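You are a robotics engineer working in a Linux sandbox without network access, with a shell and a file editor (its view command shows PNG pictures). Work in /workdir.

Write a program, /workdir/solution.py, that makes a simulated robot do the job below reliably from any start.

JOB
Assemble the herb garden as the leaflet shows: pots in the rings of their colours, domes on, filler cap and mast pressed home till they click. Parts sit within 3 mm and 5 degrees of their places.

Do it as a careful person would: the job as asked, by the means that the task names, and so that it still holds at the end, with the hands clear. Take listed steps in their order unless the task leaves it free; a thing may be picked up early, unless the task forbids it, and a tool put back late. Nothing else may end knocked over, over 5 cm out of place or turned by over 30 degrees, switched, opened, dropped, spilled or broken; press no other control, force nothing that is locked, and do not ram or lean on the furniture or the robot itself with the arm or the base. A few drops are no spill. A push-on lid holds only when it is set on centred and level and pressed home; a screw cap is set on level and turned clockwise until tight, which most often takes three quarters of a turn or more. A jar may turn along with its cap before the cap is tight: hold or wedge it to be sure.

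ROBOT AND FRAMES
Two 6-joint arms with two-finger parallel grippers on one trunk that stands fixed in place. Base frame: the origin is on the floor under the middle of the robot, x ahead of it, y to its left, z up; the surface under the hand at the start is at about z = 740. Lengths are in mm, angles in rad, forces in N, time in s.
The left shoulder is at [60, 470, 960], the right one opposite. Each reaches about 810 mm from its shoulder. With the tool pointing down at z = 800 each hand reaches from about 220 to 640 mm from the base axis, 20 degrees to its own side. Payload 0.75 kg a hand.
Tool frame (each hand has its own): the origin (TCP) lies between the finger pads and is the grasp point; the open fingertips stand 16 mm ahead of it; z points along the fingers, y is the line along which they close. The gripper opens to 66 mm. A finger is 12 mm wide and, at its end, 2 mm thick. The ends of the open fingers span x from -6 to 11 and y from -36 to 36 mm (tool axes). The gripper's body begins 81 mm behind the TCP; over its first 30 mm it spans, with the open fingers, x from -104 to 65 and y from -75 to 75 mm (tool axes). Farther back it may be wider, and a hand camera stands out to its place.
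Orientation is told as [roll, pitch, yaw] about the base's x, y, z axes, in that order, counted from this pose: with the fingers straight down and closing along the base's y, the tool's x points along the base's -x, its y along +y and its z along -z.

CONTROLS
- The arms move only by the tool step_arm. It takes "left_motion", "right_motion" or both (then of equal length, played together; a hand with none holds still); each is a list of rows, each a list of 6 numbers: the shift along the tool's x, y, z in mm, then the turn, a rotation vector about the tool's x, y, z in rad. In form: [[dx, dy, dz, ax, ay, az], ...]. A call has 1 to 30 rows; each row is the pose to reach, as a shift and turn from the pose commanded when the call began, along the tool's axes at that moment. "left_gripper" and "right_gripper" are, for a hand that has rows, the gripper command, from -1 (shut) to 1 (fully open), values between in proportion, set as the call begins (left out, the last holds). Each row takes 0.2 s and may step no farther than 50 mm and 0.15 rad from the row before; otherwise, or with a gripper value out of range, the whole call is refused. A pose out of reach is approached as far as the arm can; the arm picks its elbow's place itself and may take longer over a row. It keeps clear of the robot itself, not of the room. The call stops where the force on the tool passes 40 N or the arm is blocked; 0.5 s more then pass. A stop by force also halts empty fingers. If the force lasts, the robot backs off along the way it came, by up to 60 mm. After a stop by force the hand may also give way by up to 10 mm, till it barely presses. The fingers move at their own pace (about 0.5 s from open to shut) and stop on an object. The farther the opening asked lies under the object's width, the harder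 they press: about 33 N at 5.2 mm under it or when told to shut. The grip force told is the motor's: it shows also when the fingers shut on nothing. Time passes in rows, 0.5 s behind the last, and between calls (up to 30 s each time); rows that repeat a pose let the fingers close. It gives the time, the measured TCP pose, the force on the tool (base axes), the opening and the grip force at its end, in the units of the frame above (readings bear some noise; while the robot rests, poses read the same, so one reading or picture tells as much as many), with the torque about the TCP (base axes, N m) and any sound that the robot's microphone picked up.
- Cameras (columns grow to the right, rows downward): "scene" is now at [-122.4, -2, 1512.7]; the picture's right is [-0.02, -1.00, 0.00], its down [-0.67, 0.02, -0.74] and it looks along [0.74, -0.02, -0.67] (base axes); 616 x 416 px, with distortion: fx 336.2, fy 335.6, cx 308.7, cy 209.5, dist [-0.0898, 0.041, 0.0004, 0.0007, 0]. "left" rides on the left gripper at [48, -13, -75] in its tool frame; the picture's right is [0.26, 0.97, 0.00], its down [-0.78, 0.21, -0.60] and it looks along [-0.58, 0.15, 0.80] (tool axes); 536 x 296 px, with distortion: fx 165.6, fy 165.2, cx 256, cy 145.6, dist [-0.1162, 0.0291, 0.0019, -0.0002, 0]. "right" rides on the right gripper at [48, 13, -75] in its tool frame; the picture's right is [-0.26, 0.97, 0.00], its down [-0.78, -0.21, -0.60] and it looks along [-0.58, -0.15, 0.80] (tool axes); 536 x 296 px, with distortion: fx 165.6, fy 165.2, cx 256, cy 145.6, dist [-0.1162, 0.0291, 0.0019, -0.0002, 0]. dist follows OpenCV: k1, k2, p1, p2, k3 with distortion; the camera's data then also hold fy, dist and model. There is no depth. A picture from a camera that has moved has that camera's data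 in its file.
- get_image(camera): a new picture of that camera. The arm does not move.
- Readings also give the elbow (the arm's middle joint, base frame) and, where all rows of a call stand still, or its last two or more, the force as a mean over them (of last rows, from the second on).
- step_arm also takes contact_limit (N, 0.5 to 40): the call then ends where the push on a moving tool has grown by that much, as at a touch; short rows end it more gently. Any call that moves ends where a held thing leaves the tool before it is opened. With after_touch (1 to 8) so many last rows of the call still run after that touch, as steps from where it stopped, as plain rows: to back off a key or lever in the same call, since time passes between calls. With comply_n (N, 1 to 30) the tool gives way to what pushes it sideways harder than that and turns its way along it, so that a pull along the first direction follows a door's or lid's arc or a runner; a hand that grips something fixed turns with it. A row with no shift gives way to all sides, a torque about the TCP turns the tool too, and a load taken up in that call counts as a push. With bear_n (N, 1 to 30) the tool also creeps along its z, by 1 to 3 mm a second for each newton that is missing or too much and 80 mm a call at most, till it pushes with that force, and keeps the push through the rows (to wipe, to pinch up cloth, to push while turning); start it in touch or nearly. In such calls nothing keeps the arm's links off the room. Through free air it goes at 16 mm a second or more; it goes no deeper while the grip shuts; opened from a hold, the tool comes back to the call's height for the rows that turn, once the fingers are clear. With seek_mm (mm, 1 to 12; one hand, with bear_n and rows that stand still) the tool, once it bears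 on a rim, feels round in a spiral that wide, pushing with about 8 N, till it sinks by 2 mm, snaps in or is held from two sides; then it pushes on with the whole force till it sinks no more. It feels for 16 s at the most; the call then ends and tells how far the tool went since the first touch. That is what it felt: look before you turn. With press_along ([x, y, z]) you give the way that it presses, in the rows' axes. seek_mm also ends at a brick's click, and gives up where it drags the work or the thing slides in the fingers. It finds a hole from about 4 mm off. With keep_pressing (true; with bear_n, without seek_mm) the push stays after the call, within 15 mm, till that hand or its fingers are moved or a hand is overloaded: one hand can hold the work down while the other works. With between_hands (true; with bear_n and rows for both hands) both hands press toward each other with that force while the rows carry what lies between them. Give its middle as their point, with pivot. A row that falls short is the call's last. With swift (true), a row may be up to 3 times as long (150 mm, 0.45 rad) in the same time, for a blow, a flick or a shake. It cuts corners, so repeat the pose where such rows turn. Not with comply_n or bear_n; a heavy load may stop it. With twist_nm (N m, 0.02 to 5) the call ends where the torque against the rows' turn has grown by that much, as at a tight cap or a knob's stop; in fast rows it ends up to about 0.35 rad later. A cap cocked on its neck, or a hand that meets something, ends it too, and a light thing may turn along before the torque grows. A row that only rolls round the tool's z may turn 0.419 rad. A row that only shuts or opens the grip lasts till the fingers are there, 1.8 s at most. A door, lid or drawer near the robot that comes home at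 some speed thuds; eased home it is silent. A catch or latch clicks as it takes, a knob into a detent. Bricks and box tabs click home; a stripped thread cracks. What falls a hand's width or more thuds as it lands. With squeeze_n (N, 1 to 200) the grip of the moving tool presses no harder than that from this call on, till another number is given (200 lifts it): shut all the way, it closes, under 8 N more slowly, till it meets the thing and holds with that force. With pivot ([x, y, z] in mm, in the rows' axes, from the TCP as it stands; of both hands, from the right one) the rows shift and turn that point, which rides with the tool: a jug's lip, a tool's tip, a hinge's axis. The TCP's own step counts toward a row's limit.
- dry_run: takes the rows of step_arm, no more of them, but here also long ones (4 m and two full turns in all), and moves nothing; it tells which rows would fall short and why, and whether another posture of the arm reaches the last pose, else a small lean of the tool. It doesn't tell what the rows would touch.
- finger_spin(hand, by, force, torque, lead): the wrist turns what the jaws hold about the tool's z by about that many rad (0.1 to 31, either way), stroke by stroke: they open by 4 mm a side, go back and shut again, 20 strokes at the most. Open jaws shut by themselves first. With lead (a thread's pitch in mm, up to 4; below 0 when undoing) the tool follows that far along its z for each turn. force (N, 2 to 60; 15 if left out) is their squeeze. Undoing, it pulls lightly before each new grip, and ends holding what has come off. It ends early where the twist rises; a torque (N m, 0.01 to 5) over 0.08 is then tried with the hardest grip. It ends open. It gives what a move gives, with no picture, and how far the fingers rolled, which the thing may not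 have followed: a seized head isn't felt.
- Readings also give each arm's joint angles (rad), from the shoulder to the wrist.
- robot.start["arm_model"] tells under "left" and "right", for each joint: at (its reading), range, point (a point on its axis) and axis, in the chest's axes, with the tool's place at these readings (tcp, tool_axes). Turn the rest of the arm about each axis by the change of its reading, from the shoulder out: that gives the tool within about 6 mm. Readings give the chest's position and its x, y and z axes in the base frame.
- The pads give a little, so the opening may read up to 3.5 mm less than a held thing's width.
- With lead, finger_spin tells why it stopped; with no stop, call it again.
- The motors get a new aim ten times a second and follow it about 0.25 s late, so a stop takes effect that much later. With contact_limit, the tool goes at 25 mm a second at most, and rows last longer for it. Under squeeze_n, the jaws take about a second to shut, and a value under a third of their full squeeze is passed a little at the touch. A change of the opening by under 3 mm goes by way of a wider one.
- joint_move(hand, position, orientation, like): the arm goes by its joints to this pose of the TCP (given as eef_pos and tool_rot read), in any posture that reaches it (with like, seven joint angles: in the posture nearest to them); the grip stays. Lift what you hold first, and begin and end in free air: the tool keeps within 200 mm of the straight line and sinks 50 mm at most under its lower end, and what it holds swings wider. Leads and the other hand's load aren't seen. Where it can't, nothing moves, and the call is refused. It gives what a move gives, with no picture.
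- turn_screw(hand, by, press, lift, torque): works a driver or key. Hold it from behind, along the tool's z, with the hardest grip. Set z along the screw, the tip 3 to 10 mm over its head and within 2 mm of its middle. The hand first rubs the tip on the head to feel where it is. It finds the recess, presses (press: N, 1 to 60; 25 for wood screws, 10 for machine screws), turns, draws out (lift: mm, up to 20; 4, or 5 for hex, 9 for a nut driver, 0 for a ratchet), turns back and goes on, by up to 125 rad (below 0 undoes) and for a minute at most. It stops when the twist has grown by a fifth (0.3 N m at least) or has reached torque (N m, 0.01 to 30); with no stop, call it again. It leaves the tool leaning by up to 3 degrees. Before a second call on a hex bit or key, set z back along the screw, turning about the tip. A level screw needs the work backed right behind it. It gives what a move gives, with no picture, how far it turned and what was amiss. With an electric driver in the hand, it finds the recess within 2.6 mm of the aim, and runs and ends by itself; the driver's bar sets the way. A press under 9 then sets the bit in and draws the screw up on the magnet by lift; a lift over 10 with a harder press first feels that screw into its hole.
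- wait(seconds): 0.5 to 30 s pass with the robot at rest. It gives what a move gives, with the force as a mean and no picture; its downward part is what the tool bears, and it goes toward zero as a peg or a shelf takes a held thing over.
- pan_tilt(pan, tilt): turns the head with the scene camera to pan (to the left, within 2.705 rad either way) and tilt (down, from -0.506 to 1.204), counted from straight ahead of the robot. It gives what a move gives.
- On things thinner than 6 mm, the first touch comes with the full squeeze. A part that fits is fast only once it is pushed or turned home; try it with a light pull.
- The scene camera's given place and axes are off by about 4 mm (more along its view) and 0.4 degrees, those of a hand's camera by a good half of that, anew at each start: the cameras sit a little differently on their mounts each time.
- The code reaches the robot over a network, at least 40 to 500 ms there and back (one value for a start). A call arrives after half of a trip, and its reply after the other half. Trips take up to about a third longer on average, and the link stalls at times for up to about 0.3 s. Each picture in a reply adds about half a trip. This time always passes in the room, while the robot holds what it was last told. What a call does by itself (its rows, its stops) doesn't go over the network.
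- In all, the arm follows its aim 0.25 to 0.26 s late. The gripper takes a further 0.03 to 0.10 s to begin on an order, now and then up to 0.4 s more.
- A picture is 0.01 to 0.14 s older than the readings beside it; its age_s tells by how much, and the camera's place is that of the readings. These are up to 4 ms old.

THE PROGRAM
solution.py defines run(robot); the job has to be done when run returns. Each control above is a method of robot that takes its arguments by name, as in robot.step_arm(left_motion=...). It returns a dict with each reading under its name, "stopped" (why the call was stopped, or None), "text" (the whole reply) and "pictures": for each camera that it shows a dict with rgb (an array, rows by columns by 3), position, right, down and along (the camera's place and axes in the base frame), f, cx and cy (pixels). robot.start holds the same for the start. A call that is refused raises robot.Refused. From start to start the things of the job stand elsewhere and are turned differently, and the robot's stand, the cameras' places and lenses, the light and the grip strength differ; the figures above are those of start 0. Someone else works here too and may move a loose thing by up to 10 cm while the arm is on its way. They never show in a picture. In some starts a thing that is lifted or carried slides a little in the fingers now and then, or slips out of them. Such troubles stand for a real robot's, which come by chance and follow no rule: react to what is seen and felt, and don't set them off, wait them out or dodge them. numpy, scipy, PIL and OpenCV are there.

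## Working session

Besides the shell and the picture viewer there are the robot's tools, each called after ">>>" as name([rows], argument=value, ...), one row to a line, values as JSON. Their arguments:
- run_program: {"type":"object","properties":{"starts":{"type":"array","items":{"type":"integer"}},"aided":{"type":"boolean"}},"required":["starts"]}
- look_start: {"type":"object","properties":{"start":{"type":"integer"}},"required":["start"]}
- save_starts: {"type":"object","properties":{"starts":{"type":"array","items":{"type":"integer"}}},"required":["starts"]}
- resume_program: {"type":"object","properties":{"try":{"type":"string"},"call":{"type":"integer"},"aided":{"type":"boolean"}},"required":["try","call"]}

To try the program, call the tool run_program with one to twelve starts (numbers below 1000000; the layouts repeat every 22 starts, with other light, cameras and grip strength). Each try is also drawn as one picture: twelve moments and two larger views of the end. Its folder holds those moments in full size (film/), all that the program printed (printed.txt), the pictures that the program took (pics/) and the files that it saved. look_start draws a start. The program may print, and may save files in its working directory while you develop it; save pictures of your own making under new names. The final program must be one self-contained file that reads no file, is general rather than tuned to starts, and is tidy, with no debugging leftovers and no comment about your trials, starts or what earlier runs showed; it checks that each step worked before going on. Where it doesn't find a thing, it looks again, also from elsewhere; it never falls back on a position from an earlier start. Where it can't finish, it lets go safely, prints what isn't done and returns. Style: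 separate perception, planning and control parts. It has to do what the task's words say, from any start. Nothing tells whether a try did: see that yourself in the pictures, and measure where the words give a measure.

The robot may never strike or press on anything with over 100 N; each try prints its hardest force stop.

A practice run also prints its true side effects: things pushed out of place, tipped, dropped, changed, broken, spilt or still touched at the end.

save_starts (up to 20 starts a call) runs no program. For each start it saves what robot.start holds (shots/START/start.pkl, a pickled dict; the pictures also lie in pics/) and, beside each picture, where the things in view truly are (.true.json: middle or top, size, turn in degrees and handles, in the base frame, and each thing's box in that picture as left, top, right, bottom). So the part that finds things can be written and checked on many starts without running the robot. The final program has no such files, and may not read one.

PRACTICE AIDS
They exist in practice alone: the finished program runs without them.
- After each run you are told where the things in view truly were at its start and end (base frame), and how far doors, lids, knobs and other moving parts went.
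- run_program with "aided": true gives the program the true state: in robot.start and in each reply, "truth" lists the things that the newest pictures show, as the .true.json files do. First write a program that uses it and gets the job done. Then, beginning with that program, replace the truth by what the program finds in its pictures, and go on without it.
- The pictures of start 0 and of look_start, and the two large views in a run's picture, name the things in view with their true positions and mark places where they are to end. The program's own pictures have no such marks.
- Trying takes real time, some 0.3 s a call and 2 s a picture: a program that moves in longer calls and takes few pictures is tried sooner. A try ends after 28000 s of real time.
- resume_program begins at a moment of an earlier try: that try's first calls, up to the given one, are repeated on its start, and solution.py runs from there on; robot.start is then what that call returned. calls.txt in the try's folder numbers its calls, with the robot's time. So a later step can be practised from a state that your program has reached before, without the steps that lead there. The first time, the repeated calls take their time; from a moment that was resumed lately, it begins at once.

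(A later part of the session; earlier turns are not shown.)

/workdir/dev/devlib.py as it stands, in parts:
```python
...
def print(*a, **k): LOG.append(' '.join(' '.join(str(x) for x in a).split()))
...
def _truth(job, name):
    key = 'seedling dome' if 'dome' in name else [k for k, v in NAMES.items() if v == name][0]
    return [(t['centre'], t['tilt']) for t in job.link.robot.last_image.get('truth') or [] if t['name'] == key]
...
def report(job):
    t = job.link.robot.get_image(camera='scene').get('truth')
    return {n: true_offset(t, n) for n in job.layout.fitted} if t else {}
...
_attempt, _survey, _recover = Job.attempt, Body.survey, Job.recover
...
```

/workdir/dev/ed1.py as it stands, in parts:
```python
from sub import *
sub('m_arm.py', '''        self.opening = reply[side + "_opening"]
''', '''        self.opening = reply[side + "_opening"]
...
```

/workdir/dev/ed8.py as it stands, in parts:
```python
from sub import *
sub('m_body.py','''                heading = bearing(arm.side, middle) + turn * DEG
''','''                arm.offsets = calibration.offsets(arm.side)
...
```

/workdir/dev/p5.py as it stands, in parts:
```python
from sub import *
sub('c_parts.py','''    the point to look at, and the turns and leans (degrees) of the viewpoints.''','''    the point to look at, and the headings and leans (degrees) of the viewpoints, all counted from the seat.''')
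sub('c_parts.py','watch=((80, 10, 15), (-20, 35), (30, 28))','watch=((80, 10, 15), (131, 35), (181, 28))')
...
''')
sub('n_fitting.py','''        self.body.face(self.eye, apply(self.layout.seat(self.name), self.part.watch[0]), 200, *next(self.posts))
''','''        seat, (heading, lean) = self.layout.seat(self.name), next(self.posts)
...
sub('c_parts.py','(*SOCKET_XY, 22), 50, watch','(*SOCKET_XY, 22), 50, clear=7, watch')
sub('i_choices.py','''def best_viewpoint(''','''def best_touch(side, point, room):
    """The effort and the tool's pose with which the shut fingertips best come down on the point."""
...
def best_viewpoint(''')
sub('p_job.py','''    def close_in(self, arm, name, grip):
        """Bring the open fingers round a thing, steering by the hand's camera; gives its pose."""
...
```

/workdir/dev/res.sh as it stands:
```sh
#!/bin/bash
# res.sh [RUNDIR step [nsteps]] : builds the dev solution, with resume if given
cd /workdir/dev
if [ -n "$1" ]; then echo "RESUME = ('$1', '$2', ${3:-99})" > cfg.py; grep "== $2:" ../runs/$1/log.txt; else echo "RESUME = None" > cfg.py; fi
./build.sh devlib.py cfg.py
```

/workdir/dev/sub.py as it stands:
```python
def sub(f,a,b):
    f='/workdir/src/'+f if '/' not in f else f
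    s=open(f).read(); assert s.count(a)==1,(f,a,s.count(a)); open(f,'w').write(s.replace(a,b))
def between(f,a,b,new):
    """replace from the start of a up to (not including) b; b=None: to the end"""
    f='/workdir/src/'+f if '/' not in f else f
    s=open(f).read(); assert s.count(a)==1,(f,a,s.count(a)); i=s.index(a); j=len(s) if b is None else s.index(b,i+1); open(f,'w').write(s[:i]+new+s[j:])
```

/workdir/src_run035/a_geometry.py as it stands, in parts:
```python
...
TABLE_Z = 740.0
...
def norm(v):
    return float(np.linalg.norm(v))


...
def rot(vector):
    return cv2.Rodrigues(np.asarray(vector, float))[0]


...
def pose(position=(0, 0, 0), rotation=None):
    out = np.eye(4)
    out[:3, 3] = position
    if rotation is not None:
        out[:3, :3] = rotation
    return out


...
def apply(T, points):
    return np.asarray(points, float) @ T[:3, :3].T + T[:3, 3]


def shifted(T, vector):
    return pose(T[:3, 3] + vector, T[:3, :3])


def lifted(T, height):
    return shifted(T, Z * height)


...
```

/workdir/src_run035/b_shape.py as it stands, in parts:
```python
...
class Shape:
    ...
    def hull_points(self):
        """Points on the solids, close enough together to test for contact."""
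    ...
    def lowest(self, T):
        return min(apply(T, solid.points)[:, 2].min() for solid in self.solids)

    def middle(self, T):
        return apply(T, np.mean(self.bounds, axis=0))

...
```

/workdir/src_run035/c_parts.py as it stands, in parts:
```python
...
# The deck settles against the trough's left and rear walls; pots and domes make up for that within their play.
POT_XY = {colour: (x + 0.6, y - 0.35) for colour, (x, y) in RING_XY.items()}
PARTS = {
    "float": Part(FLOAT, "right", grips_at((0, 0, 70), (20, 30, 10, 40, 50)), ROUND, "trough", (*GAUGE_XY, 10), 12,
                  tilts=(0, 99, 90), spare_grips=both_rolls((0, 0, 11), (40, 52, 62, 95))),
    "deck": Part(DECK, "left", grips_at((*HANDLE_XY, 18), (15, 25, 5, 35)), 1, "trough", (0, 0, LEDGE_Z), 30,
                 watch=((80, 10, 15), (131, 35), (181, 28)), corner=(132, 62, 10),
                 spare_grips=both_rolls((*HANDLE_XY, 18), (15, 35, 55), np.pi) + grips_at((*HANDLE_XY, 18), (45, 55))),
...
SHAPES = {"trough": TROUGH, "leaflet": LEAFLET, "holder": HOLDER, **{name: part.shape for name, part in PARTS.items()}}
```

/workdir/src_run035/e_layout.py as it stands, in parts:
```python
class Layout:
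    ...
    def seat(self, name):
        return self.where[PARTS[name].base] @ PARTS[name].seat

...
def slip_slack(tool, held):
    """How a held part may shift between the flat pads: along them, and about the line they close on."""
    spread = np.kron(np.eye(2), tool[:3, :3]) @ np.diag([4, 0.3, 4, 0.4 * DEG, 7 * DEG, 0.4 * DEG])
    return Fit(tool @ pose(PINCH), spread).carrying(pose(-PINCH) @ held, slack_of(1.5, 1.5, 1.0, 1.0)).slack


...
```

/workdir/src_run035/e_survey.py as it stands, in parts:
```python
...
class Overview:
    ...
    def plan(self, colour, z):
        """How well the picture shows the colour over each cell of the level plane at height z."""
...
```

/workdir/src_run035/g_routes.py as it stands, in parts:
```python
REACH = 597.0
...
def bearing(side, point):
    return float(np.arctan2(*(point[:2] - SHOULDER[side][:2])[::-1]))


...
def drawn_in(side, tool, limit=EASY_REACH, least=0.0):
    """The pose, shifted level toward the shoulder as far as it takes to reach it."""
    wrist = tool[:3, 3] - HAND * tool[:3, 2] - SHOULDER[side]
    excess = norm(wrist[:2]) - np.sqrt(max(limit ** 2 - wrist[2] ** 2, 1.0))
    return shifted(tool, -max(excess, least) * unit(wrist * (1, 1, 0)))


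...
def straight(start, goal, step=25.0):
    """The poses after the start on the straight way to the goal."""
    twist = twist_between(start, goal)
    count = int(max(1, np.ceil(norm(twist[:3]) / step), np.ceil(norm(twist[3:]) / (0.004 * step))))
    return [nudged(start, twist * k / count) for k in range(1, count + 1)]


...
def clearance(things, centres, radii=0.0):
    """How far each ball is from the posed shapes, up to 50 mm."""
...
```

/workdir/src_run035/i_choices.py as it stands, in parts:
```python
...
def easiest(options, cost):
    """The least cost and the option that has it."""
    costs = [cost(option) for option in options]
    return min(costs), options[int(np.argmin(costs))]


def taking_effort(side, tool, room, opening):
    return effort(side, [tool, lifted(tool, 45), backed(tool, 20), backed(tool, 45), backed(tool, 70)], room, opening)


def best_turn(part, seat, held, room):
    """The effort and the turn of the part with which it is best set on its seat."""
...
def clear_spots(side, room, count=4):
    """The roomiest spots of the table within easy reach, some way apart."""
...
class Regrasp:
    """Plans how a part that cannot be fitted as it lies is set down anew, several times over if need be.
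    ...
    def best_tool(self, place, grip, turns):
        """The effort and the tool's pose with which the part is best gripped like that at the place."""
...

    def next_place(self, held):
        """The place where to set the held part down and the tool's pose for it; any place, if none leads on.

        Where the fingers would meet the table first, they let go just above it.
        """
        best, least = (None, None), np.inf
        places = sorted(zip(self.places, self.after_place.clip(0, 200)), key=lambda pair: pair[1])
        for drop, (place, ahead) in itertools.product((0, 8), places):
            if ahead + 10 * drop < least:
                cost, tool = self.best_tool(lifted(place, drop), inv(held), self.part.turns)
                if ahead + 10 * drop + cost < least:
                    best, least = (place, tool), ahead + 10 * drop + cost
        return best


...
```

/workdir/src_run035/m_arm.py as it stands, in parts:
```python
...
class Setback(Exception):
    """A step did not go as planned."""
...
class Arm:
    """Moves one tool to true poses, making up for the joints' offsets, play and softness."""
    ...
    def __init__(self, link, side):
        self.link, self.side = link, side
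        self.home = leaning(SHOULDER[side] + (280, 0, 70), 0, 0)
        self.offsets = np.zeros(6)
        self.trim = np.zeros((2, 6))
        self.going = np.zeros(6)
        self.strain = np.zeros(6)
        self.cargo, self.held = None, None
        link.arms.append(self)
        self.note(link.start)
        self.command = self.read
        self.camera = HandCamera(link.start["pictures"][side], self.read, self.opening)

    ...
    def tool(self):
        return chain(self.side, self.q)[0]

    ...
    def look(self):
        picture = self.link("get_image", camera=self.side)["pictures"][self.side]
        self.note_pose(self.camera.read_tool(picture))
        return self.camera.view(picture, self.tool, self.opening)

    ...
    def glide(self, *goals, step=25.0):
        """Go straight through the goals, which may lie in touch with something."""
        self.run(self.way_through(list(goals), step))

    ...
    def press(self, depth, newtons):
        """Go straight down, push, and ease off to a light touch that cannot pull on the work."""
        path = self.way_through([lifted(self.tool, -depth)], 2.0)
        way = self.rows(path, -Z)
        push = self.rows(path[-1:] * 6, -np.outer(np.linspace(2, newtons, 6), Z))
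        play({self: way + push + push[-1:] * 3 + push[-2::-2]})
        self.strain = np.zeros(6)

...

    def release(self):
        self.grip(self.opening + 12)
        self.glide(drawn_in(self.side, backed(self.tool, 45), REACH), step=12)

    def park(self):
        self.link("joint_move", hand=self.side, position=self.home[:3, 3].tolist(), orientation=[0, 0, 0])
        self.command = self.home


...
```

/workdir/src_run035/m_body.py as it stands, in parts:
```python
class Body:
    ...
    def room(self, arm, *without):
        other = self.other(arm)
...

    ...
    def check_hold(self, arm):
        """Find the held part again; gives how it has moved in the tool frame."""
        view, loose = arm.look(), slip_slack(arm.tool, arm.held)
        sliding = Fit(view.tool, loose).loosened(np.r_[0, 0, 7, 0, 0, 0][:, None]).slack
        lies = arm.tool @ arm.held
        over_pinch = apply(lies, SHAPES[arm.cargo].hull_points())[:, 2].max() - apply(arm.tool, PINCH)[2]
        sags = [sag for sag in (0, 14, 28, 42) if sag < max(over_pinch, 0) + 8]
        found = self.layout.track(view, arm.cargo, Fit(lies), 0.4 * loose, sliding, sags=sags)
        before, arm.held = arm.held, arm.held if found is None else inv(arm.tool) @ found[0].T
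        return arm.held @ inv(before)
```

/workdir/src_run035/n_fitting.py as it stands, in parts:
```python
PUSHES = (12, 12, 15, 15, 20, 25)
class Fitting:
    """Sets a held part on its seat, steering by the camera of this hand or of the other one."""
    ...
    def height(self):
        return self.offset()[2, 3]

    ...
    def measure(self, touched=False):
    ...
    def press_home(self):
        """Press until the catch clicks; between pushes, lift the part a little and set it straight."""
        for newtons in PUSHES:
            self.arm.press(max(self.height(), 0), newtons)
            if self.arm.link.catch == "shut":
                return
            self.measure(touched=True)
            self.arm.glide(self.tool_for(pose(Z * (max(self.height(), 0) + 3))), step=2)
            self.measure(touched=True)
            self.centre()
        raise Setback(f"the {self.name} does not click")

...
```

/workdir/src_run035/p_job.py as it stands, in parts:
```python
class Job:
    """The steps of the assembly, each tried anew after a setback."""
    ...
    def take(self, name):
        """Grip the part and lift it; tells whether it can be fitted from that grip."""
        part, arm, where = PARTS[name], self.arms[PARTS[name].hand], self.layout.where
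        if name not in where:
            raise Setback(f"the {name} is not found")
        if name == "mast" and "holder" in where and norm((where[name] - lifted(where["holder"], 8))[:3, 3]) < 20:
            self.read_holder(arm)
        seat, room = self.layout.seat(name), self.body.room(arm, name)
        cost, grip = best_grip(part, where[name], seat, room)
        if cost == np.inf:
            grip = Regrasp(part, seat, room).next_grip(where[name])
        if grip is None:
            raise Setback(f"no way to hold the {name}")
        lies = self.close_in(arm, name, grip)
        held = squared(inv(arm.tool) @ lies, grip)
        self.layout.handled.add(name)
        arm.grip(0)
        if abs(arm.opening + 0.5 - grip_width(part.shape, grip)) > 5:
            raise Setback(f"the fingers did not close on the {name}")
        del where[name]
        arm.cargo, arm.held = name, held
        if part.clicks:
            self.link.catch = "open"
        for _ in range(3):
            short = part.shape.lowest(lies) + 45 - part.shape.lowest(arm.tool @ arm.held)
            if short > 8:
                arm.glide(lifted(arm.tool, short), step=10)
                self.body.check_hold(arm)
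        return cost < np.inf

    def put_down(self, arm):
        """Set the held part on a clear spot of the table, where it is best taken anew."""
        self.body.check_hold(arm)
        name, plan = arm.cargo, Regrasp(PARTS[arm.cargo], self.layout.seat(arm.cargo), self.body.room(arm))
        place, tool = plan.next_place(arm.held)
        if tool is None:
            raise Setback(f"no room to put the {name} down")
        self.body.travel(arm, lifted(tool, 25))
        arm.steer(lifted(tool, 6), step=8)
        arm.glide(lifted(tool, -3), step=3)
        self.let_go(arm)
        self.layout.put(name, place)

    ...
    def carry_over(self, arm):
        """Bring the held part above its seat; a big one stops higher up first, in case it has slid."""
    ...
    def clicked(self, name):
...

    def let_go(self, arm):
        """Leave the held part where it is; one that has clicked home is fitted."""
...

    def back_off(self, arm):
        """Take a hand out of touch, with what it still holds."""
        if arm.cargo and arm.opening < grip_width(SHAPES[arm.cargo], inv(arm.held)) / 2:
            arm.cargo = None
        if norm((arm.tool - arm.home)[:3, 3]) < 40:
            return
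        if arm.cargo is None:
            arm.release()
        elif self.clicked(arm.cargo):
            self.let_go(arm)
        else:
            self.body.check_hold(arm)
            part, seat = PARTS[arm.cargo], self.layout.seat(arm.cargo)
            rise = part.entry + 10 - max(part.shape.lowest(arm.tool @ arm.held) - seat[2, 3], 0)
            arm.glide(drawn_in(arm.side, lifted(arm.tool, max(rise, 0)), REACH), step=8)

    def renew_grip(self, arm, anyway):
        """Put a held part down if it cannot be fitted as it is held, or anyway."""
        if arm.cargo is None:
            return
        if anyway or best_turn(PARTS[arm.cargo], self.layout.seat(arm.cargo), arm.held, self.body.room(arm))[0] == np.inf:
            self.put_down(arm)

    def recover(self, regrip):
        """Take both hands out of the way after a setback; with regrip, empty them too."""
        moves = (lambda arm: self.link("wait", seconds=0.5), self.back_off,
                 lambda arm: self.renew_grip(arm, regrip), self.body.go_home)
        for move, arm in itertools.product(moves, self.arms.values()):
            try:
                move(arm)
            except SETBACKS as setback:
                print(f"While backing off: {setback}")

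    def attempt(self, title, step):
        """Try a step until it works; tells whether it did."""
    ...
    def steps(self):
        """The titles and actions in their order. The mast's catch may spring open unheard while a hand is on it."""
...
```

```bash
cd /workdir/dev; cat > t.py <<'E'
from sub import *
sub('m_arm.py','''        self.cargo, self.held = None, None
''','''        self.cargo, self.held, self.span = None, None, 0.0
''')
sub('m_arm.py','''    def release(self):
''','''    def feel_cargo(self):
        """The fingers close much farther once a held part has left them."""
        if self.cargo and self.opening < self.span / 2:
            lost, self.cargo = self.cargo, None
            raise Setback(f"the {lost} has slipped out of the hand")

    def release(self):
''')
sub('m_body.py','''        view, loose = arm.look(), slip_slack(arm.tool, arm.held)
''','''        arm.feel_cargo()
        view, loose = arm.look(), slip_slack(arm.tool, arm.held)
''')
sub('m_body.py','''        return arm.held @ inv(before)
''','''        return arm.held @ inv(before)

    def lift_clear(self, arm, level):
        """Raise the held part to that level, however it slides in the fingers; tells whether it got there."""
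        for _ in range(4):
            short = level - SHAPES[arm.cargo].lowest(arm.tool @ arm.held)
            if short < 8:
                return True
            arm.glide(drawn_in(arm.side, lifted(arm.tool, short), REACH), step=10)
            self.check_hold(arm)
        return False
''')
sub('p_job.py','''        arm.cargo, arm.held = name, held
''','''        arm.cargo, arm.held, arm.span = name, held, arm.opening
''')
between('p_job.py','''        for _ in range(3):
            short = part''','''        return cost < np.inf''','''        self.body.lift_clear(arm, part.shape.lowest(lies) + 45)
''')
between('p_job.py','''    def back_off(self, arm):''','''        for move, arm in''','''    def back_off(self, arm):
        """Take a hand out of touch, with what it holds unless that is fast in its seat."""
        if norm((arm.tool - arm.home)[:3, 3]) < 40:
            return
        if arm.cargo is None:
            return arm.release()
        self.body.check_hold(arm)
        clear = self.layout.seat(arm.cargo)[2, 3] + PARTS[arm.cargo].entry + 16
        if self.clicked(arm.cargo) or not self.body.lift_clear(arm, clear):
            self.let_go(arm)

    def renew_grip(self, arm, anyway):
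        """Put a held part down if it cannot be fitted as it is held, or anyway."""
        if arm.cargo:
            cost, _ = best_turn(PARTS[arm.cargo], self.layout.seat(arm.cargo), arm.held, self.body.room(arm))
            if anyway or cost == np.inf:
                self.put_down(arm)

    def recover(self, regrip):
        """Take both hands out of the way after a setback; with regrip, empty them too."""
        moves = (lambda arm: self.link("wait", seconds=0.5), Arm.feel_cargo, self.back_off,
                 lambda arm: self.renew_grip(arm, regrip), self.body.go_home)
''')
sub('n_fitting.py','''        """Press until the catch clicks; between pushes, lift the part a little and set it straight."""
        for newtons in PUSHES:
            self.arm.press(max(self.height(), 0), newtons)
            if self.arm.link.catch == "shut":
                return
''','''        """Press until the catch clicks; between pushes, lift the part a little and set it straight.

        A tight part gets one push only, for the hand can wedge it; let go, it settles and can be pressed from the top.
        """
        for newtons in PUSHES:
            self.arm.press(max(self.height(), 0), newtons)
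            if self.arm.link.catch == "shut" or not self.part.loose:
                return
''')
sub('c_parts.py','(x + 0.6, y - 0.35)','(x + 1.2, y - 0.85)')
E
python t.py; cat e_mast.py; cat e_slip.py; sed -n '/def resting/,/^$/p' ../src/b_shape.py; sed -n '/def lowest/,/^$/p' ../src/b_shape.py
```

```text
def unlatch(job, out):
    arm, lay = job.arms['right'], job.layout; TAG[0] = 'unlatch'
    seat = lay.seat('mast'); grip = best_grip(PARTS['mast'], seat, seat, job.body.room(arm, 'mast'))[1]
    lies = job.close_in(arm, 'mast', grip); held = squared(inv(arm.tool) @ lies, grip); arm.grip(0)
    q = arm.q
    if out == 'side':
        for f in (2, 4, 6, 8):
            if job.link.catch == 'shut': arm.run([q], f * unit(arm.tool[:3, 2] * (1, 1, 0)), rest=3); print('SIDE', f, job.link.catch, arm.reply['right_contact_force'])
        arm.run([q], 0 * Z)
    for f in (2, 4, 6, 9, 12, 16, 20):
        if job.link.catch == 'shut': arm.run([q], f * Z, rest=3); print('PULL', f, job.link.catch, arm.reply['right_contact_force'], arm.tool[2, 3] - chain('right', q)[0][2, 3])
    job.link.catch = 'open'
    if out is True:
        lay.fitted.remove('mast'); del lay.where['mast']; arm.cargo, arm.held = 'mast', held
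        arm.glide(lifted(chain('right', q)[0], 75), step=10); job.body.check_hold(arm)
    else:
        arm.glide(lifted(chain('right', q)[0], 8), step=4); arm.release()
    job.body.go_home(arm)
def assemble(self):
    for arm in self.arms.values(): arm.park()
    for title, step in self.steps():
        if title == 'lamp':
            try:
                for rep in range(3):
                    unlatch(self, 'side' if rep == 0 else False); print('TOP', self.attempt('pressing mast', partial(self.press_top, 'mast')), report(self).get('mast'))
                    unlatch(self, True); print('AGAIN', self.attempt('mast', partial(self.fit_part, 'mast')), self.link.catch)
                unlatch(self, False)
            except Exception: print(traceback.format_exc()); self.recover(False)
        if not self.attempt(title, step): return print('failed', title)
    print('assembled')
Job.assemble = assemble
RESUME = None
_carry = Job.carry_over
DROPPED = set(); RNG = [None]
CHANCE = {'float': .3, 'deck': .15, 'cap': .5, 'green pot': .3, 'yellow pot': .2, 'purple pot': .3, 'green dome': .3, 'yellow dome': .2, 'purple dome': .2, 'mast': .6, 'lamp': .8}
def carry_over(self, arm):
    name = arm.cargo
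    if RNG[0] is None: RNG[0] = np.random.default_rng(int(self.link.start['left_eef_pos'][0] * 10))
    if name not in DROPPED:
        DROPPED.add(name)
        if RNG[0].uniform() < CHANCE[name]:
            part, seat = PARTS[name], self.layout.seat(name)
            held = arm.held @ inv(best_turn(part, seat, arm.held, self.body.room(arm))[1])
            goal = drawn_in(arm.side, lifted(seat, part.entry + HOVER + 25) @ inv(held), REACH - 10)
            path = route(arm.side, arm.q, goal, self.body.room(arm), arm.opening, apply(arm.held, part.shape.hull_points()))
            if path:
                n = max(1, int(len(path) * RNG[0].uniform(0.1, 0.6))); arm.run(path[:n])
                tip = nudged(arm.tool, np.r_[0, 0, 0, RNG[0].normal(size=3) * 0.15])
                try: arm.glide(tip)
                except Setback: pass
                arm.grip(66); arm.grip(0); self.body.scene()
                print('DROPPED', name, 'from', arm.tool[:3, 3], _truth(self, name)); say('dropped', name)
                raise Setback('test drop')
    return _carry(self, arm)
Job.carry_over = carry_over
def assemble(self):
    for arm in self.arms.values(): arm.park()
    bad = []
    for title, step in self.steps():
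        if 'dome' in title and title.replace('dome', 'pot') in bad: continue
        if title in PARTS and PARTS[title].base in bad: continue
        if not (self.attempt(title, step) and self.secure()):
            bad.append(title); self.link.catch = None
            if title == 'calibration': break
    print('failed:', bad)
Job.assemble = assemble
    def resting(self, tilt):
        """The pose in which the shape rests on the table at the origin, tipped about its x axis (degrees)."""
        T = pose(rotation=rot(X * tilt * DEG))
        return shifted(T, (0, -self.middle(T)[1], TABLE_Z - self.lowest(T)) if tilt else TABLE_Z * Z)

    def lowest(self, T):
        return min(apply(T, solid.points)[:, 2].min() for solid in self.solids)
```

```bash
cd /workdir/dev; cat > t.py <<'E'
from sub import *
sub('i_choices.py','''    def next_place(self, held):
        """The place where to set the held part down and the tool's pose for it; any place, if none leads on.

        Where the fingers would meet the table first, they let go just above it.
        """
        best, least = (None, None), np.inf
''','''    def as_it_hangs(self, tool, held):
        """The place and the tool's pose that bring the held part down on a clear spot without tipping it."""
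        side, tools = self.part.hand, []
        for spot in clear_spots(side, self.room):
            there = pose(spot, rot(Z * (bearing(side, spot) - bearing(side, tool[:3, 3]))) @ tool[:3, :3])
            tools.append(lifted(there, TABLE_Z - self.part.shape.lowest(there @ held)))
        _, best = easiest(tools, lambda there: taking_effort(side, there, self.room, 66))
        return best @ held, best

    def next_place(self, tool, held):
        """The place where to set the held part down and the tool's pose for it; any place, if none leads on.

        Where the fingers would meet the table first, they let go just above it.
        """
        best, least = self.as_it_hangs(tool, held), np.inf
''')
sub('i_choices.py','''                cost, tool = self.best_tool(lifted(place, drop), inv(held), self.part.turns)
                if ahead + 10 * drop + cost < least:
                    best, least = (place, tool), ahead + 10 * drop + cost
''','''                cost, there = self.best_tool(lifted(place, drop), inv(held), self.part.turns)
                if ahead + 10 * drop + cost < least:
                    best, least = (place, there), ahead + 10 * drop + cost
''')
sub('p_job.py','''        place, tool = plan.next_place(arm.held)
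        if tool is None:
            raise Setback(f"no room to put the {name} down")
''','''        place, tool = plan.next_place(arm.tool, arm.held)
''')
E
python t.py
cat > e_jam.py <<'E'
# mast only: let go where the insertion ends, without a push; then press from the top. Afterwards give up with the lamp in hand.
_ph = Fitting.press_home
def press_home(self):
    if self.name != 'mast': return _ph(self)
    side = np.random.default_rng(int(self.arm.link.start['left_eef_pos'][0] * 10)).normal(size=2); side *= 12 / norm(side)
    self.arm.glide(shifted(self.arm.tool, np.r_[side, max(22 - self.height(), 0)]), step=3); self.measure(touched=True)
    _ph(self); self.measure(touched=True)
Fitting.press_home = press_home
_np = Regrasp.next_place
def assemble(self):
    for arm in self.arms.values(): arm.park()
    for title, step in self.steps():
        if title.split()[0] in ('calibration', 'drawing') or 'mast' in title:
            if not self.attempt(title, step): return print('failed', title)
            print(title, self.link.catch, report(self).get('mast'))
    Regrasp.next_place = Regrasp.as_it_hangs
    self.take('lamp'); self.carry_over(self.arms['left']); _recover(self, True)
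    print('ended', self.link.catch, report(self).get('mast'), _truth(self, 'lamp'), [a.cargo for a in self.arms.values()])
Job.assemble = assemble
E
echo "RESUME = None" > cfg.py; ./build.sh devlib.py cfg.py e_jam.py
```

```text
2451 solution.py
```

>>> run_program(starts=[370,345,364,372,373,374,375,376], aided=true)

```text
start 370: the program ran to its end; ended at 307 s after 181 calls; force stops 0; side effects: none; picture: runs/036_start370/film.png
truly, at the start (base frame, mm): herb trough middle [544.0, -37.0, 776.0], turned -86.0 degrees; float gauge middle [513.0, -242.0, 781.0], turned -88.0 degrees; pot deck middle [484.0, 295.0, 755.0], turned -107.0 degrees; basil pot middle [369.0, -289.0, 777.0], turned -84.0 degrees; seedling dome middle [446.0, -460.0, 761.0], turned -56.0 degrees; thyme pot middle [600.0, -227.0, 777.0], turned -94.0 degrees; seedling dome middle [644.0, -350.0, 761.0], turned -77.0 degrees; sage pot middle [451.0, -325.0, 777.0], turned -84.0 degrees; seedling dome middle [526.0, -428.0, 761.0], turned -90.0 degrees; grow lamp middle [686.0, 322.0, 755.0], turned -98.0 degrees; filler cap middle [524.0, -297.0, 748.0], turned -87.0 degrees; lamp mast middle [693.0, -228.0, 863.0], turned -89.0 degrees
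truly, at the end (base frame, mm): herb trough middle [381.0, -17.0, 776.0], turned -102.0 degrees; float gauge middle [513.0, -242.0, 781.0], turned -88.0 degrees; pot deck middle [484.0, 295.0, 755.0], turned -107.0 degrees; basil pot middle [369.0, -289.0, 777.0], turned -84.0 degrees; seedling dome middle [446.0, -460.0, 761.0], turned -56.0 degrees; thyme pot middle [600.0, -227.0, 777.0], turned -94.0 degrees; seedling dome middle [644.0, -350.0, 761.0], turned -77.0 degrees; sage pot middle [451.0, -325.0, 777.0], turned -84.0 degrees; seedling dome middle [526.0, -428.0, 761.0], turned -90.0 degrees; grow lamp middle [615.0, 291.0, 758.0], turned -65.0 degrees; filler cap middle [524.0, -297.0, 748.0], turned -87.0 degrees; lamp mast middle [449.0, -31.0, 877.0], turned -102.0 degrees
ended shut TRUE [-0.44 -0.08 0. ] tilt 0 [([615.0, 291.0, 758.0], 3)] [None, None]

start 345: the program ran to its end; ended at 274 s after 165 calls; force stops 0; side effects: none; picture: runs/036_start345/film.png
truly, at the start (base frame, mm): herb trough middle [540.0, -7.0, 776.0], turned -84.0 degrees; float gauge middle [443.0, -237.0, 781.0], turned -130.0 degrees; pot deck middle [516.0, 340.0, 755.0], turned -84.0 degrees; basil pot middle [357.0, -402.0, 777.0], turned -99.0 degrees; seedling dome middle [493.0, -436.0, 761.0], turned -114.0 degrees; thyme pot middle [522.0, -215.0, 777.0], turned -79.0 degrees; seedling dome middle [636.0, -348.0, 761.0], turned -54.0 degrees; sage pot middle [356.0, -209.0, 777.0], turned -109.0 degrees; seedling dome middle [660.0, -463.0, 761.0], turned -93.0 degrees; grow lamp middle [758.0, 276.0, 755.0], turned -111.0 degrees; filler cap middle [542.0, -306.0, 748.0], turned -87.0 degrees; lamp mast middle [628.0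, -238.0, 863.0], turned -74.0 degrees; mast holder middle [628.0, -238.0, 760.0], turned -74.0 degrees
truly, at the end (base frame, mm): herb trough middle [374.0, -2.0, 776.0], turned -90.0 degrees; float gauge middle [443.0, -237.0, 781.0], turned -130.0 degrees; pot deck middle [516.0, 340.0, 755.0], turned -84.0 degrees; basil pot middle [357.0, -402.0, 777.0], turned -99.0 degrees; seedling dome middle [493.0, -436.0, 761.0], turned -114.0 degrees; thyme pot middle [522.0, -215.0, 777.0], turned -79.0 degrees; seedling dome middle [636.0, -348.0, 761.0], turned -54.0 degrees; sage pot middle [356.0, -209.0, 777.0], turned -109.0 degrees; seedling dome middle [660.0, -463.0, 761.0], turned -93.0 degrees; grow lamp middle [635.0, 407.0, 758.0], turned -43.0 degrees; filler cap middle [542.0, -306.0, 748.0], turned -87.0 degrees; lamp mast middle [443.0, -2.0, 877.0], turned 0.0 degrees
ended shut TRUE [ 0. -0.5 0. ] tilt 0 [([635.0, 407.0, 758.0], 3)] [None, None]

start 364: the program ran to its end; ended at 244 s after 131 calls; force stops 0; side effects: none; picture: runs/036_start364/film.png
truly, at the start (base frame, mm): herb trough middle [533.0, -23.0, 776.0], turned -113.0 degrees; float gauge middle [428.0, -241.0, 781.0], turned -97.0 degrees; pot deck middle [440.0, 310.0, 755.0], turned -88.0 degrees; basil pot middle [445.0, -442.0, 777.0], turned -125.0 degrees; seedling dome middle [548.0, -478.0, 761.0], turned -78.0 degrees; thyme pot middle [531.0, -237.0, 777.0], turned -100.0 degrees; seedling dome middle [619.0, -353.0, 761.0], turned -91.0 degrees; sage pot middle [358.0, -244.0, 777.0], turned -75.0 degrees; seedling dome middle [619.0, -448.0, 761.0], turned -95.0 degrees; grow lamp middle [637.0, 299.0, 755.0], turned -82.0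 degrees; filler cap middle [448.0, -321.0, 748.0], turned -117.0 degrees; lamp mast middle [626.0, -264.0, 863.0], turned -80.0 degrees; mast holder middle [626.0, -264.0, 760.0], turned -80.0 degrees
truly, at the end (base frame, mm): herb trough middle [380.0, -28.0, 776.0], turned -113.0 degrees; float gauge middle [428.0, -241.0, 781.0], turned -97.0 degrees; pot deck middle [440.0, 310.0, 755.0], turned -88.0 degrees; basil pot middle [445.0, -442.0, 777.0], turned -125.0 degrees; seedling dome middle [548.0, -478.0, 761.0], turned -78.0 degrees; thyme pot middle [531.0, -237.0, 777.0], turned -100.0 degrees; seedling dome middle [619.0, -353.0, 761.0], turned -91.0 degrees; sage pot middle [358.0, -244.0, 777.0], turned -75.0 degrees; seedling dome middle [619.0, -448.0, 761.0], turned -95.0 degrees; grow lamp middle [650.0, 350.0, 755.0], turned -89.0 degrees; filler cap middle [448.0, -321.0, 748.0], turned -117.0 degrees; lamp mast middle [444.0, -56.0, 877.0], turned -23.0 degrees; mast holder middle [624.0, -265.0, 760.0], turned -80.0 degrees
CRASH = old(self, *a, **k); fn(self, r, *a, **k); return r
  File "solution.py", line 2046, in close_in
    raise Setback(f"the {name} is not where it was")
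<run_path>.Setback: the lamp is not where it was

start 372: the program ran to its end; ended at 303 s after 183 calls; force stops 0; side effects: none; picture: runs/036_start372/film.png
truly, at the start (base frame, mm): herb trough middle [575.0, -39.0, 776.0], turned -93.0 degrees; float gauge middle [418.0, -190.0, 781.0], turned -90.0 degrees; pot deck middle [430.0, 308.0, 755.0], turned -85.0 degrees; basil pot middle [360.0, -323.0, 777.0], turned -96.0 degrees; seedling dome middle [421.0, -466.0, 761.0], turned -98.0 degrees; thyme pot middle [546.0, -273.0, 777.0], turned -95.0 degrees; seedling dome middle [627.0, -356.0, 761.0], turned -81.0 degrees; sage pot middle [451.0, -304.0, 777.0], turned -67.0 degrees; seedling dome middle [661.0, -462.0, 761.0], turned -95.0 degrees; grow lamp middle [604.0, 264.0, 755.0], turned -82.0 degrees; filler cap middle [493.0, -391.0, 748.0], turned -77.0 degrees; lamp mast middle [641.0, -241.0, 863.0], turned -102.0 degrees; mast holder middle [641.0, -241.0, 760.0], turned -102.0 degrees
truly, at the end (base frame, mm): herb trough middle [381.0, 5.0, 776.0], turned -91.0 degrees; float gauge middle [418.0, -190.0, 781.0], turned -90.0 degrees; pot deck middle [430.0, 308.0, 755.0], turned -85.0 degrees; basil pot middle [360.0, -323.0, 777.0], turned -96.0 degrees; seedling dome middle [421.0, -466.0, 761.0], turned -98.0 degrees; thyme pot middle [546.0, -273.0, 777.0], turned -95.0 degrees; seedling dome middle [627.0, -356.0, 761.0], turned -81.0 degrees; sage pot middle [451.0, -304.0, 777.0], turned -67.0 degrees; seedling dome middle [661.0, -462.0, 761.0], turned -95.0 degrees; grow lamp middle [620.0, 286.0, 755.0], turned -56.0 degrees; filler cap middle [493.0, -391.0, 748.0], turned -77.0 degrees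; lamp mast middle [451.0, 4.0, 877.0], turned -1.0 degrees
ended shut TRUE [-0.22 0.51 0. ] tilt 0 [([620.0, 286.0, 755.0], 0)] [None, None]

start 373: the program ran to its end; ended at 255 s after 161 calls; force stops 0; side effects: none; picture: runs/036_start373/film.png
truly, at the start (base frame, mm): herb trough middle [499.0, -17.0, 776.0], turned -76.0 degrees; float gauge middle [325.0, -158.0, 781.0], turned -91.0 degrees; pot deck middle [478.0, 298.0, 755.0], turned -100.0 degrees; basil pot middle [378.0, -398.0, 777.0], turned -96.0 degrees; seedling dome middle [463.0, -465.0, 761.0], turned -62.0 degrees; thyme pot middle [553.0, -227.0, 777.0], turned -91.0 degrees; seedling dome middle [701.0, -354.0, 761.0], turned -64.0 degrees; sage pot middle [378.0, -322.0, 777.0], turned -84.0 degrees; seedling dome middle [655.0, -461.0, 761.0], turned -107.0 degrees; grow lamp middle [658.0, 328.0, 755.0], turned -102.0 degrees; filler cap middle [538.0, -308.0, 748.0], turned -112.0 degrees; lamp mast middle [643.0, -267.0, 863.0], turned -91.0 degrees; mast holder middle [643.0, -267.0, 760.0], turned -91.0 degrees
truly, at the end (base frame, mm): herb trough middle [380.0, 16.0, 776.0], turned -84.0 degrees; float gauge middle [325.0, -158.0, 781.0], turned -91.0 degrees; pot deck middle [478.0, 298.0, 755.0], turned -100.0 degrees; basil pot middle [378.0, -398.0, 777.0], turned -96.0 degrees; seedling dome middle [463.0, -465.0, 761.0], turned -62.0 degrees; thyme pot middle [553.0, -227.0, 777.0], turned -91.0 degrees; seedling dome middle [701.0, -354.0, 761.0], turned -64.0 degrees; sage pot middle [378.0, -322.0, 777.0], turned -84.0 degrees; seedling dome middle [655.0, -461.0, 761.0], turned -107.0 degrees; grow lamp middle [590.0, 246.0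, 758.0], turned -55.0 degrees; filler cap middle [538.0, -308.0, 748.0], turned -112.0 degrees; lamp mast middle [449.0, 24.0, 877.0], turned 6.0 degrees; mast holder middle [643.0, -268.0, 760.0], turned -91.0 degrees
drawing the trough near, attempt 1: the trough is not where it was
ended shut TRUE [-0.74 -0.04 0. ] tilt 0 [([590.0, 246.0, 758.0], 3)] [None, None]

start 374: the program ran to its end; ended at 295 s after 177 calls; force stops 0; side effects: none; picture: runs/036_start374/film.png
truly, at the start (base frame, mm): herb trough middle [563.0, -26.0, 776.0], turned -98.0 degrees; float gauge middle [408.0, -164.0, 781.0], turned -105.0 degrees; pot deck middle [441.0, 296.0, 755.0], turned -93.0 degrees; basil pot middle [372.0, -375.0, 777.0], turned -56.0 degrees; seedling dome middle [463.0, -443.0, 761.0], turned -100.0 degrees; thyme pot middle [526.0, -246.0, 777.0], turned -81.0 degrees; seedling dome middle [644.0, -340.0, 761.0], turned -78.0 degrees; sage pot middle [384.0, -263.0, 777.0], turned -54.0 degrees; seedling dome middle [626.0, -438.0, 761.0], turned -52.0 degrees; grow lamp middle [619.0, 284.0, 755.0], turned -72.0 degrees; filler cap middle [466.0, -332.0, 748.0], turned -66.0 degrees; lamp mast middle [626.0, -256.0, 863.0], turned -82.0 degrees; mast holder middle [626.0, -256.0, 760.0], turned -82.0 degrees
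truly, at the end (base frame, mm): herb trough middle [378.0, 10.0, 776.0], turned -90.0 degrees; float gauge middle [408.0, -164.0, 781.0], turned -105.0 degrees; pot deck middle [441.0, 296.0, 755.0], turned -93.0 degrees; basil pot middle [372.0, -375.0, 777.0], turned -56.0 degrees; seedling dome middle [463.0, -443.0, 761.0], turned -100.0 degrees; thyme pot middle [526.0, -246.0, 777.0], turned -81.0 degrees; seedling dome middle [644.0, -340.0, 761.0], turned -78.0 degrees; sage pot middle [384.0, -263.0, 777.0], turned -54.0 degrees; seedling dome middle [626.0, -438.0, 761.0], turned -52.0 degrees; grow lamp middle [641.0, 404.0, 755.0], turned -44.0 degrees; filler cap middle [466.0, -332.0, 748.0], turned -66.0 degrees; lamp mast middle [448.0, 10.0, 877.0], turned 0.0 degrees; mast holder middle [625.0, -256.0, 760.0], turned -82.0 degrees
ended shut TRUE [0. 0.5 0. ] tilt 0 [([641.0, 404.0, 755.0], 0)] [None, None]

start 375: the program ran to its end; ended at 362 s after 206 calls; force stops 0; side effects: none; picture: runs/036_start375/film.png
truly, at the start (base frame, mm): herb trough middle [578.0, -9.0, 776.0], turned -82.0 degrees; float gauge middle [429.0, -175.0, 781.0], turned -70.0 degrees; pot deck middle [418.0, 308.0, 755.0], turned -95.0 degrees; basil pot middle [369.0, -361.0, 777.0], turned -88.0 degrees; seedling dome middle [455.0, -408.0, 761.0], turned -126.0 degrees; thyme pot middle [561.0, -229.0, 777.0], turned -110.0 degrees; seedling dome middle [692.0, -324.0, 761.0], turned -63.0 degrees; sage pot middle [477.0, -305.0, 777.0], turned -96.0 degrees; seedling dome middle [548.0, -461.0, 761.0], turned -74.0 degrees; grow lamp middle [574.0, 283.0, 755.0], turned -84.0 degrees; filler cap middle [608.0, -333.0, 748.0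], turned -74.0 degrees; lamp mast middle [672.0, -215.0, 863.0], turned -88.0 degrees; mast holder middle [672.0, -215.0, 760.0], turned -88.0 degrees
truly, at the end (base frame, mm): herb trough middle [379.0, 3.0, 776.0], turned -104.0 degrees; float gauge middle [429.0, -175.0, 781.0], turned -70.0 degrees; pot deck middle [418.0, 308.0, 755.0], turned -95.0 degrees; basil pot middle [369.0, -361.0, 777.0], turned -88.0 degrees; seedling dome middle [455.0, -408.0, 761.0], turned -126.0 degrees; thyme pot middle [561.0, -229.0, 777.0], turned -110.0 degrees; seedling dome middle [692.0, -324.0, 761.0], turned -63.0 degrees; sage pot middle [477.0, -305.0, 777.0], turned -96.0 degrees; seedling dome middle [548.0, -461.0, 761.0], turned -74.0 degrees; grow lamp middle [614.0, 295.0, 755.0], turned -68.0 degrees; filler cap middle [608.0, -333.0, 748.0], turned -74.0 degrees; lamp mast middle [446.0, -13.0, 877.0], turned -14.0 degrees
ended shut TRUE [-0.68 -0.62 0. ] tilt 0 [([614.0, 295.0, 755.0], 0)] [None, None]

start 376: the program ran to its end; ended at 251 s after 156 calls; force stops 0; side effects: none; picture: runs/036_start376/film.png
truly, at the start (base frame, mm): herb trough middle [554.0, -40.0, 776.0], turned -98.0 degrees; float gauge middle [399.0, -166.0, 781.0], turned -75.0 degrees; pot deck middle [471.0, 287.0, 755.0], turned -86.0 degrees; basil pot middle [349.0, -330.0, 777.0], turned -96.0 degrees; seedling dome middle [539.0, -436.0, 761.0], turned -66.0 degrees; thyme pot middle [550.0, -269.0, 777.0], turned -87.0 degrees; seedling dome middle [641.0, -344.0, 761.0], turned -107.0 degrees; sage pot middle [468.0, -301.0, 777.0], turned -97.0 degrees; seedling dome middle [624.0, -476.0, 761.0], turned -109.0 degrees; grow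 lamp middle [696.0, 271.0, 755.0], turned -59.0 degrees; filler cap middle [424.0, -383.0, 748.0], turned -55.0 degrees; lamp mast middle [635.0, -245.0, 863.0], turned -90.0 degrees; mast holder middle [635.0, -245.0, 760.0], turned -90.0 degrees; leaflet middle [803.0, -168.0, 873.0], turned -85.0 degrees
truly, at the end (base frame, mm): herb trough middle [382.0, 3.0, 776.0], turned -114.0 degrees; float gauge middle [398.0, -167.0, 781.0], turned -73.0 degrees; pot deck middle [471.0, 287.0, 755.0], turned -86.0 degrees; basil pot middle [349.0, -330.0, 777.0], turned -96.0 degrees; seedling dome middle [539.0, -436.0, 761.0], turned -66.0 degrees; thyme pot middle [550.0, -269.0, 777.0], turned -87.0 degrees; seedling dome middle [641.0, -344.0, 761.0], turned -107.0 degrees; sage pot middle [468.0, -301.0, 777.0], turned -97.0 degrees; seedling dome middle [624.0, -476.0, 761.0], turned -109.0 degrees; grow lamp middle [686.0, 401.0, 755.0], turned -67.0 degrees; filler cap middle [424.0, -383.0, 748.0], turned -55.0 degrees; lamp mast middle [446.0, -25.0, 877.0], turned -25.0 degrees
ended shut TRUE [-0.45 0.36 0. ] tilt 0 [([686.0, 401.0, 755.0], 0)] [None, None]
```

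```bash
cd /workdir; for f in runs/036_*/log.txt; do echo $f; awk '/INSERT mast True/{f=1} /^pressing mast/{f=0} f' $f | grep -v holds | sed 's/trough 0[^T]*//; s/trough 1[^T]*//' | cut -c1-140; done
```

```text
runs/036_start345/log.txt
INSERT mast True
v51 off [ 2.31 1.71 23.67] rot [-2.53 0.73 -0.26] F [-8.5, -11.3, -3.1] TRUE [-4. 1.5 21. ] tilt 3
PRESS 23.7 12 moved [ 1.47 -0.8 -4.23] F [-2.7, -5.9, 11.8] open
v53 off [ 2.98 2. 19.61] rot [-2.23 0.79 -0.82] F [-2.7, -5.9, 11.8] TRUE [-4. 1.5 17. ] tilt 3
v54 seated [-0.08 0.25 0.64 0.28 -0.25 -0.28] 
mast open TRUE [ 1. -0.5 1. ] tilt 0
== pressing mast: call 117, t=195
v61 close_in mast [-0.25 -0.34 0.27 -0.05 0.11 0.15] lean 45 
[129 step_arm] ['heard: snap']
PRESS 6.3 16 moved [ 1.03 -0.81 -5.93] F [0.9, 1.2, 6.7] shut
runs/036_start364/log.txt
INSERT mast True
v50 off [ 5.96 2.78 24.35] rot [-5.09 0.61 -0.23] F [-10.7, -10.3, -1.1] TRUE [-5.79 3. 23. ] tilt 4
PRESS 24.4 12 moved [ 2.23 -0.09 -3.59] F [-6.9, -9.6, 14.7] open
v52 off [ 5.1 1.71 22.17] rot [-4.78 1.71 -0.38] F [-6.9, -9.6, 14.7] TRUE [-5.79 3. 21. ] tilt 4
v53 seated [ 0.27 -0.51 1.64 -0.63 0.2 -0.29] 
mast open TRUE [ 1.16 -0.57 1. ] tilt 0
== pressing mast: call 118, t=215
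v58 close_in mast [ 0.78 0.55 -0.56 -0.16 -0.11 -0.02] lean 35 
[126 step_arm] ['heard: snap']
PRESS 5.4 16 moved [ 0.19 1.22 -4.24] F [-2.7, -2.6, 7.1] shut
runs/036_start370/log.txt
INSERT mast True
v60 off [-1.47 -3.14 21.49] rot [-1. 3.66 0.61] F [-11.8, -10.9, 1.0] TRUE [-4.42 4.19 15. ] tilt 3
PRESS 21.5 12 moved [ 0.96 0.41 -2.97] F [-10.3, -9.7, 16.1] open
v62 off [-2.05 -3.87 18.37] rot [-0.84 3.88 0.68] F [-10.3, -9.7, 16.1] TRUE [-4.21 3.21 14. ] tilt 3
v63 seated [ 0.01 -0.15 0.7 0.42 -0.31 -0.06] 
mast open TRUE [-0.44 -0.08 1. ] tilt 0
== pressing mast: call 139, t=238
v65 search ['holder'] missing []
v70 close_in mast [ 0.1 -0.79 1.26 -0.19 0. 0.09] lean 34 
[151 step_arm] ['heard: snap']
PRESS 7.3 16 moved [ 0.35 1.57 -6.19] F [-3.8, -4.1, 3.6] shut
runs/036_start372/log.txt
INSERT mast True
v62 off [-7.19 -2.01 14.63] rot [ 0.77 -0.79 0.07] F [0.8, -2.9, -8.9] TRUE [-1.15 -3.51 11. ] tilt 2
[132 step_arm] ['heard: snap']
PRESS 14.6 12 moved [ 6.19 -3.6 -12.09] F [4.9, 2.2, 0.9] shut
v64 off [0.04 0.57 3.33] rot [-1.96 -0.83 -0.74] F [4.9, 2.2, 0.9] TRUE [ 0.8 -0.48 0. ] tilt 0
mast shut TRUE [-0.22 0.51 0. ] tilt 0
== pressing mast: call 139, t=229
v71 close_in mast [-0.62 0.29 -0.57 -0.11 0.09 0.08] lean 45 
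PRESS 5.4 16 moved [ 0.78 -1.13 -4.19] F [0.0, -0.4, 5.4] shut
runs/036_start373/log.txt
INSERT mast True
v50 off [-3.05 -8.19 17.31] rot [ 2.09 -1.63 0.11] F [12.3, 11.7, -3.7] TRUE [ 2.61 -6.43 15. ] tilt 4
PRESS 17.3 12 moved [ 6.74 -0.84 -6.88] F [8.1, 6.8, 5.4] open
v52 off [-0.11 2.15 10.87] rot [ 1.46 -3.04 -0.84] F [8.1, 6.8, 5.4] TRUE [ 2.92 -3.44 9. ] tilt 3
v53 seated [-0.33 0.23 0.42 0.09 -0.12 -0.18] 
mast open TRUE [-0.74 -0.04 1. ] tilt 0
== pressing mast: call 124, t=196
v58 close_in mast [-0.23 -0.42 0.52 -0.01 -0.12 -0.33] lean 45 
[132 step_arm] ['heard: snap']
PRESS 6.5 16 moved [ 0.46 -0.86 -6.15] F [-2.1, -1.5, 5.2] shut
runs/036_start374/log.txt
INSERT mast True
v54 off [-2.01 -3.17 21.3 ] rot [ 2.99 -0.97 -0.42] F [10.8, 11.0, -4.0] TRUE [ 4. -3.5 19. ] tilt 3
PRESS 21.3 12 moved [ 2.55 0.65 -6.4 ] F [0.8, 1.4, 8.7] open
v56 off [-0.36 0.71 15.55] rot [ 1.61 -1.93 -1.17] F [0.8, 1.4, 8.7] TRUE [ 2. -2.5 14. ] tilt 2
v57 seated [-0.06 -0.03 0.81 0.31 -0.23 -0.49] 
mast open TRUE [-1. -0.5 1. ] tilt 0
== pressing mast: call 125, t=212
v64 close_in mast [-0.2 -0.43 1.06 0.09 -0.13 -0.12] lean 45 
[138 step_arm] ['heard: snap']
PRESS 7.1 16 moved [ 1.82 1.12 -7.53] F [1.9, 3.0, 8.5] shut
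runs/036_start375/log.txt
INSERT mast True
v74 off [-1.42 -2.56 15.95] rot [ 2.62 -0.6 -0.18] F [9.4, 10.6, -5.6] TRUE [ 4.16 -3.53 15. ] tilt 3
PRESS 15.9 12 moved [ 2.84 0.67 -7.16] F [2.5, 3.2, 4.0] open
v76 off [-0.73 -0.03 9.34] rot [ 1.55 -1.45 -0.59] F [2.5, 3.2, 4.0] TRUE [ 1.98 -3.05 9. ] tilt 2
v77 seated [ 0.14 0.01 0.66 -0.17 -0.23 -0.07] 
mast open TRUE [-0.68 -0.62 1. ] tilt 0
== pressing mast: call 164, t=284
v83 close_in mast [-0.83 1.35 -0.73 -0.21 0.27 -0.16] lean 35 
[174 step_arm] ['heard: snap']
PRESS 5.3 16 moved [ 2.33 -0.41 -4.2 ] F [-1.1, 0.0, 5.2] shut
runs/036_start376/log.txt
INSERT mast True
v49 off [ 2.28 4.87 10.17] rot [-1.75 0.85 0. ] F [-10.3, -7.9, -5.9] TRUE [-3.09 1.37 7. ] tilt 2
PRESS 10.2 12 moved [-0.12 -0.17 -1.68] F [-6.7, -6.8, 10.1] open
v51 off [3.48 5.21 7.54] rot [-2.32 1.04 -0.27] F [-6.7, -6.8, 10.1] TRUE [-3.5 2.28 6. ] tilt 2
v52 seated [-0.32 0.33 1.32 -0.43 0. -0.31] 
mast open TRUE [-0.45 0.36 1. ] tilt 0
== pressing mast: call 116, t=184
v59 close_in mast [ 0.46 -1.07 -1.08 -0.26 0.25 -0.08] lean 34 
[128 step_arm] ['heard: snap']
PRESS 4.9 16 moved [ 0.87 2.2 -2.8 ] F [1.5, 0.5, 10.8] shut
```

```bash
cd /workdir/dev; cat > t.py <<'E'
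from sub import *
between('i_choices.py','''        side, tools = self.part.hand, []
''','''    def next_place(''','''        side, shape = self.part.hand, self.part.shape

        def on(spot):
            lies = pose(spot, rot(Z * (bearing(side, spot) - bearing(side, tool[:3, 3]))) @ (tool @ held)[:3, :3])
            return shifted(lies, (*(spot - shape.middle(lies))[:2], TABLE_Z - shape.lowest(lies)))

        def cost(place):
            gap = clearance(self.room.things, apply(place, shape.hull_points())).min()
            return taking_effort(side, place @ inv(held), self.room, 66) + max(20 - gap, 0)

        _, place = easiest([on(spot) for spot in clear_spots(side, self.room)], cost)
        return place, place @ inv(held)

''')
E
python t.py; ./res.sh
```

```text
2438 solution.py
```

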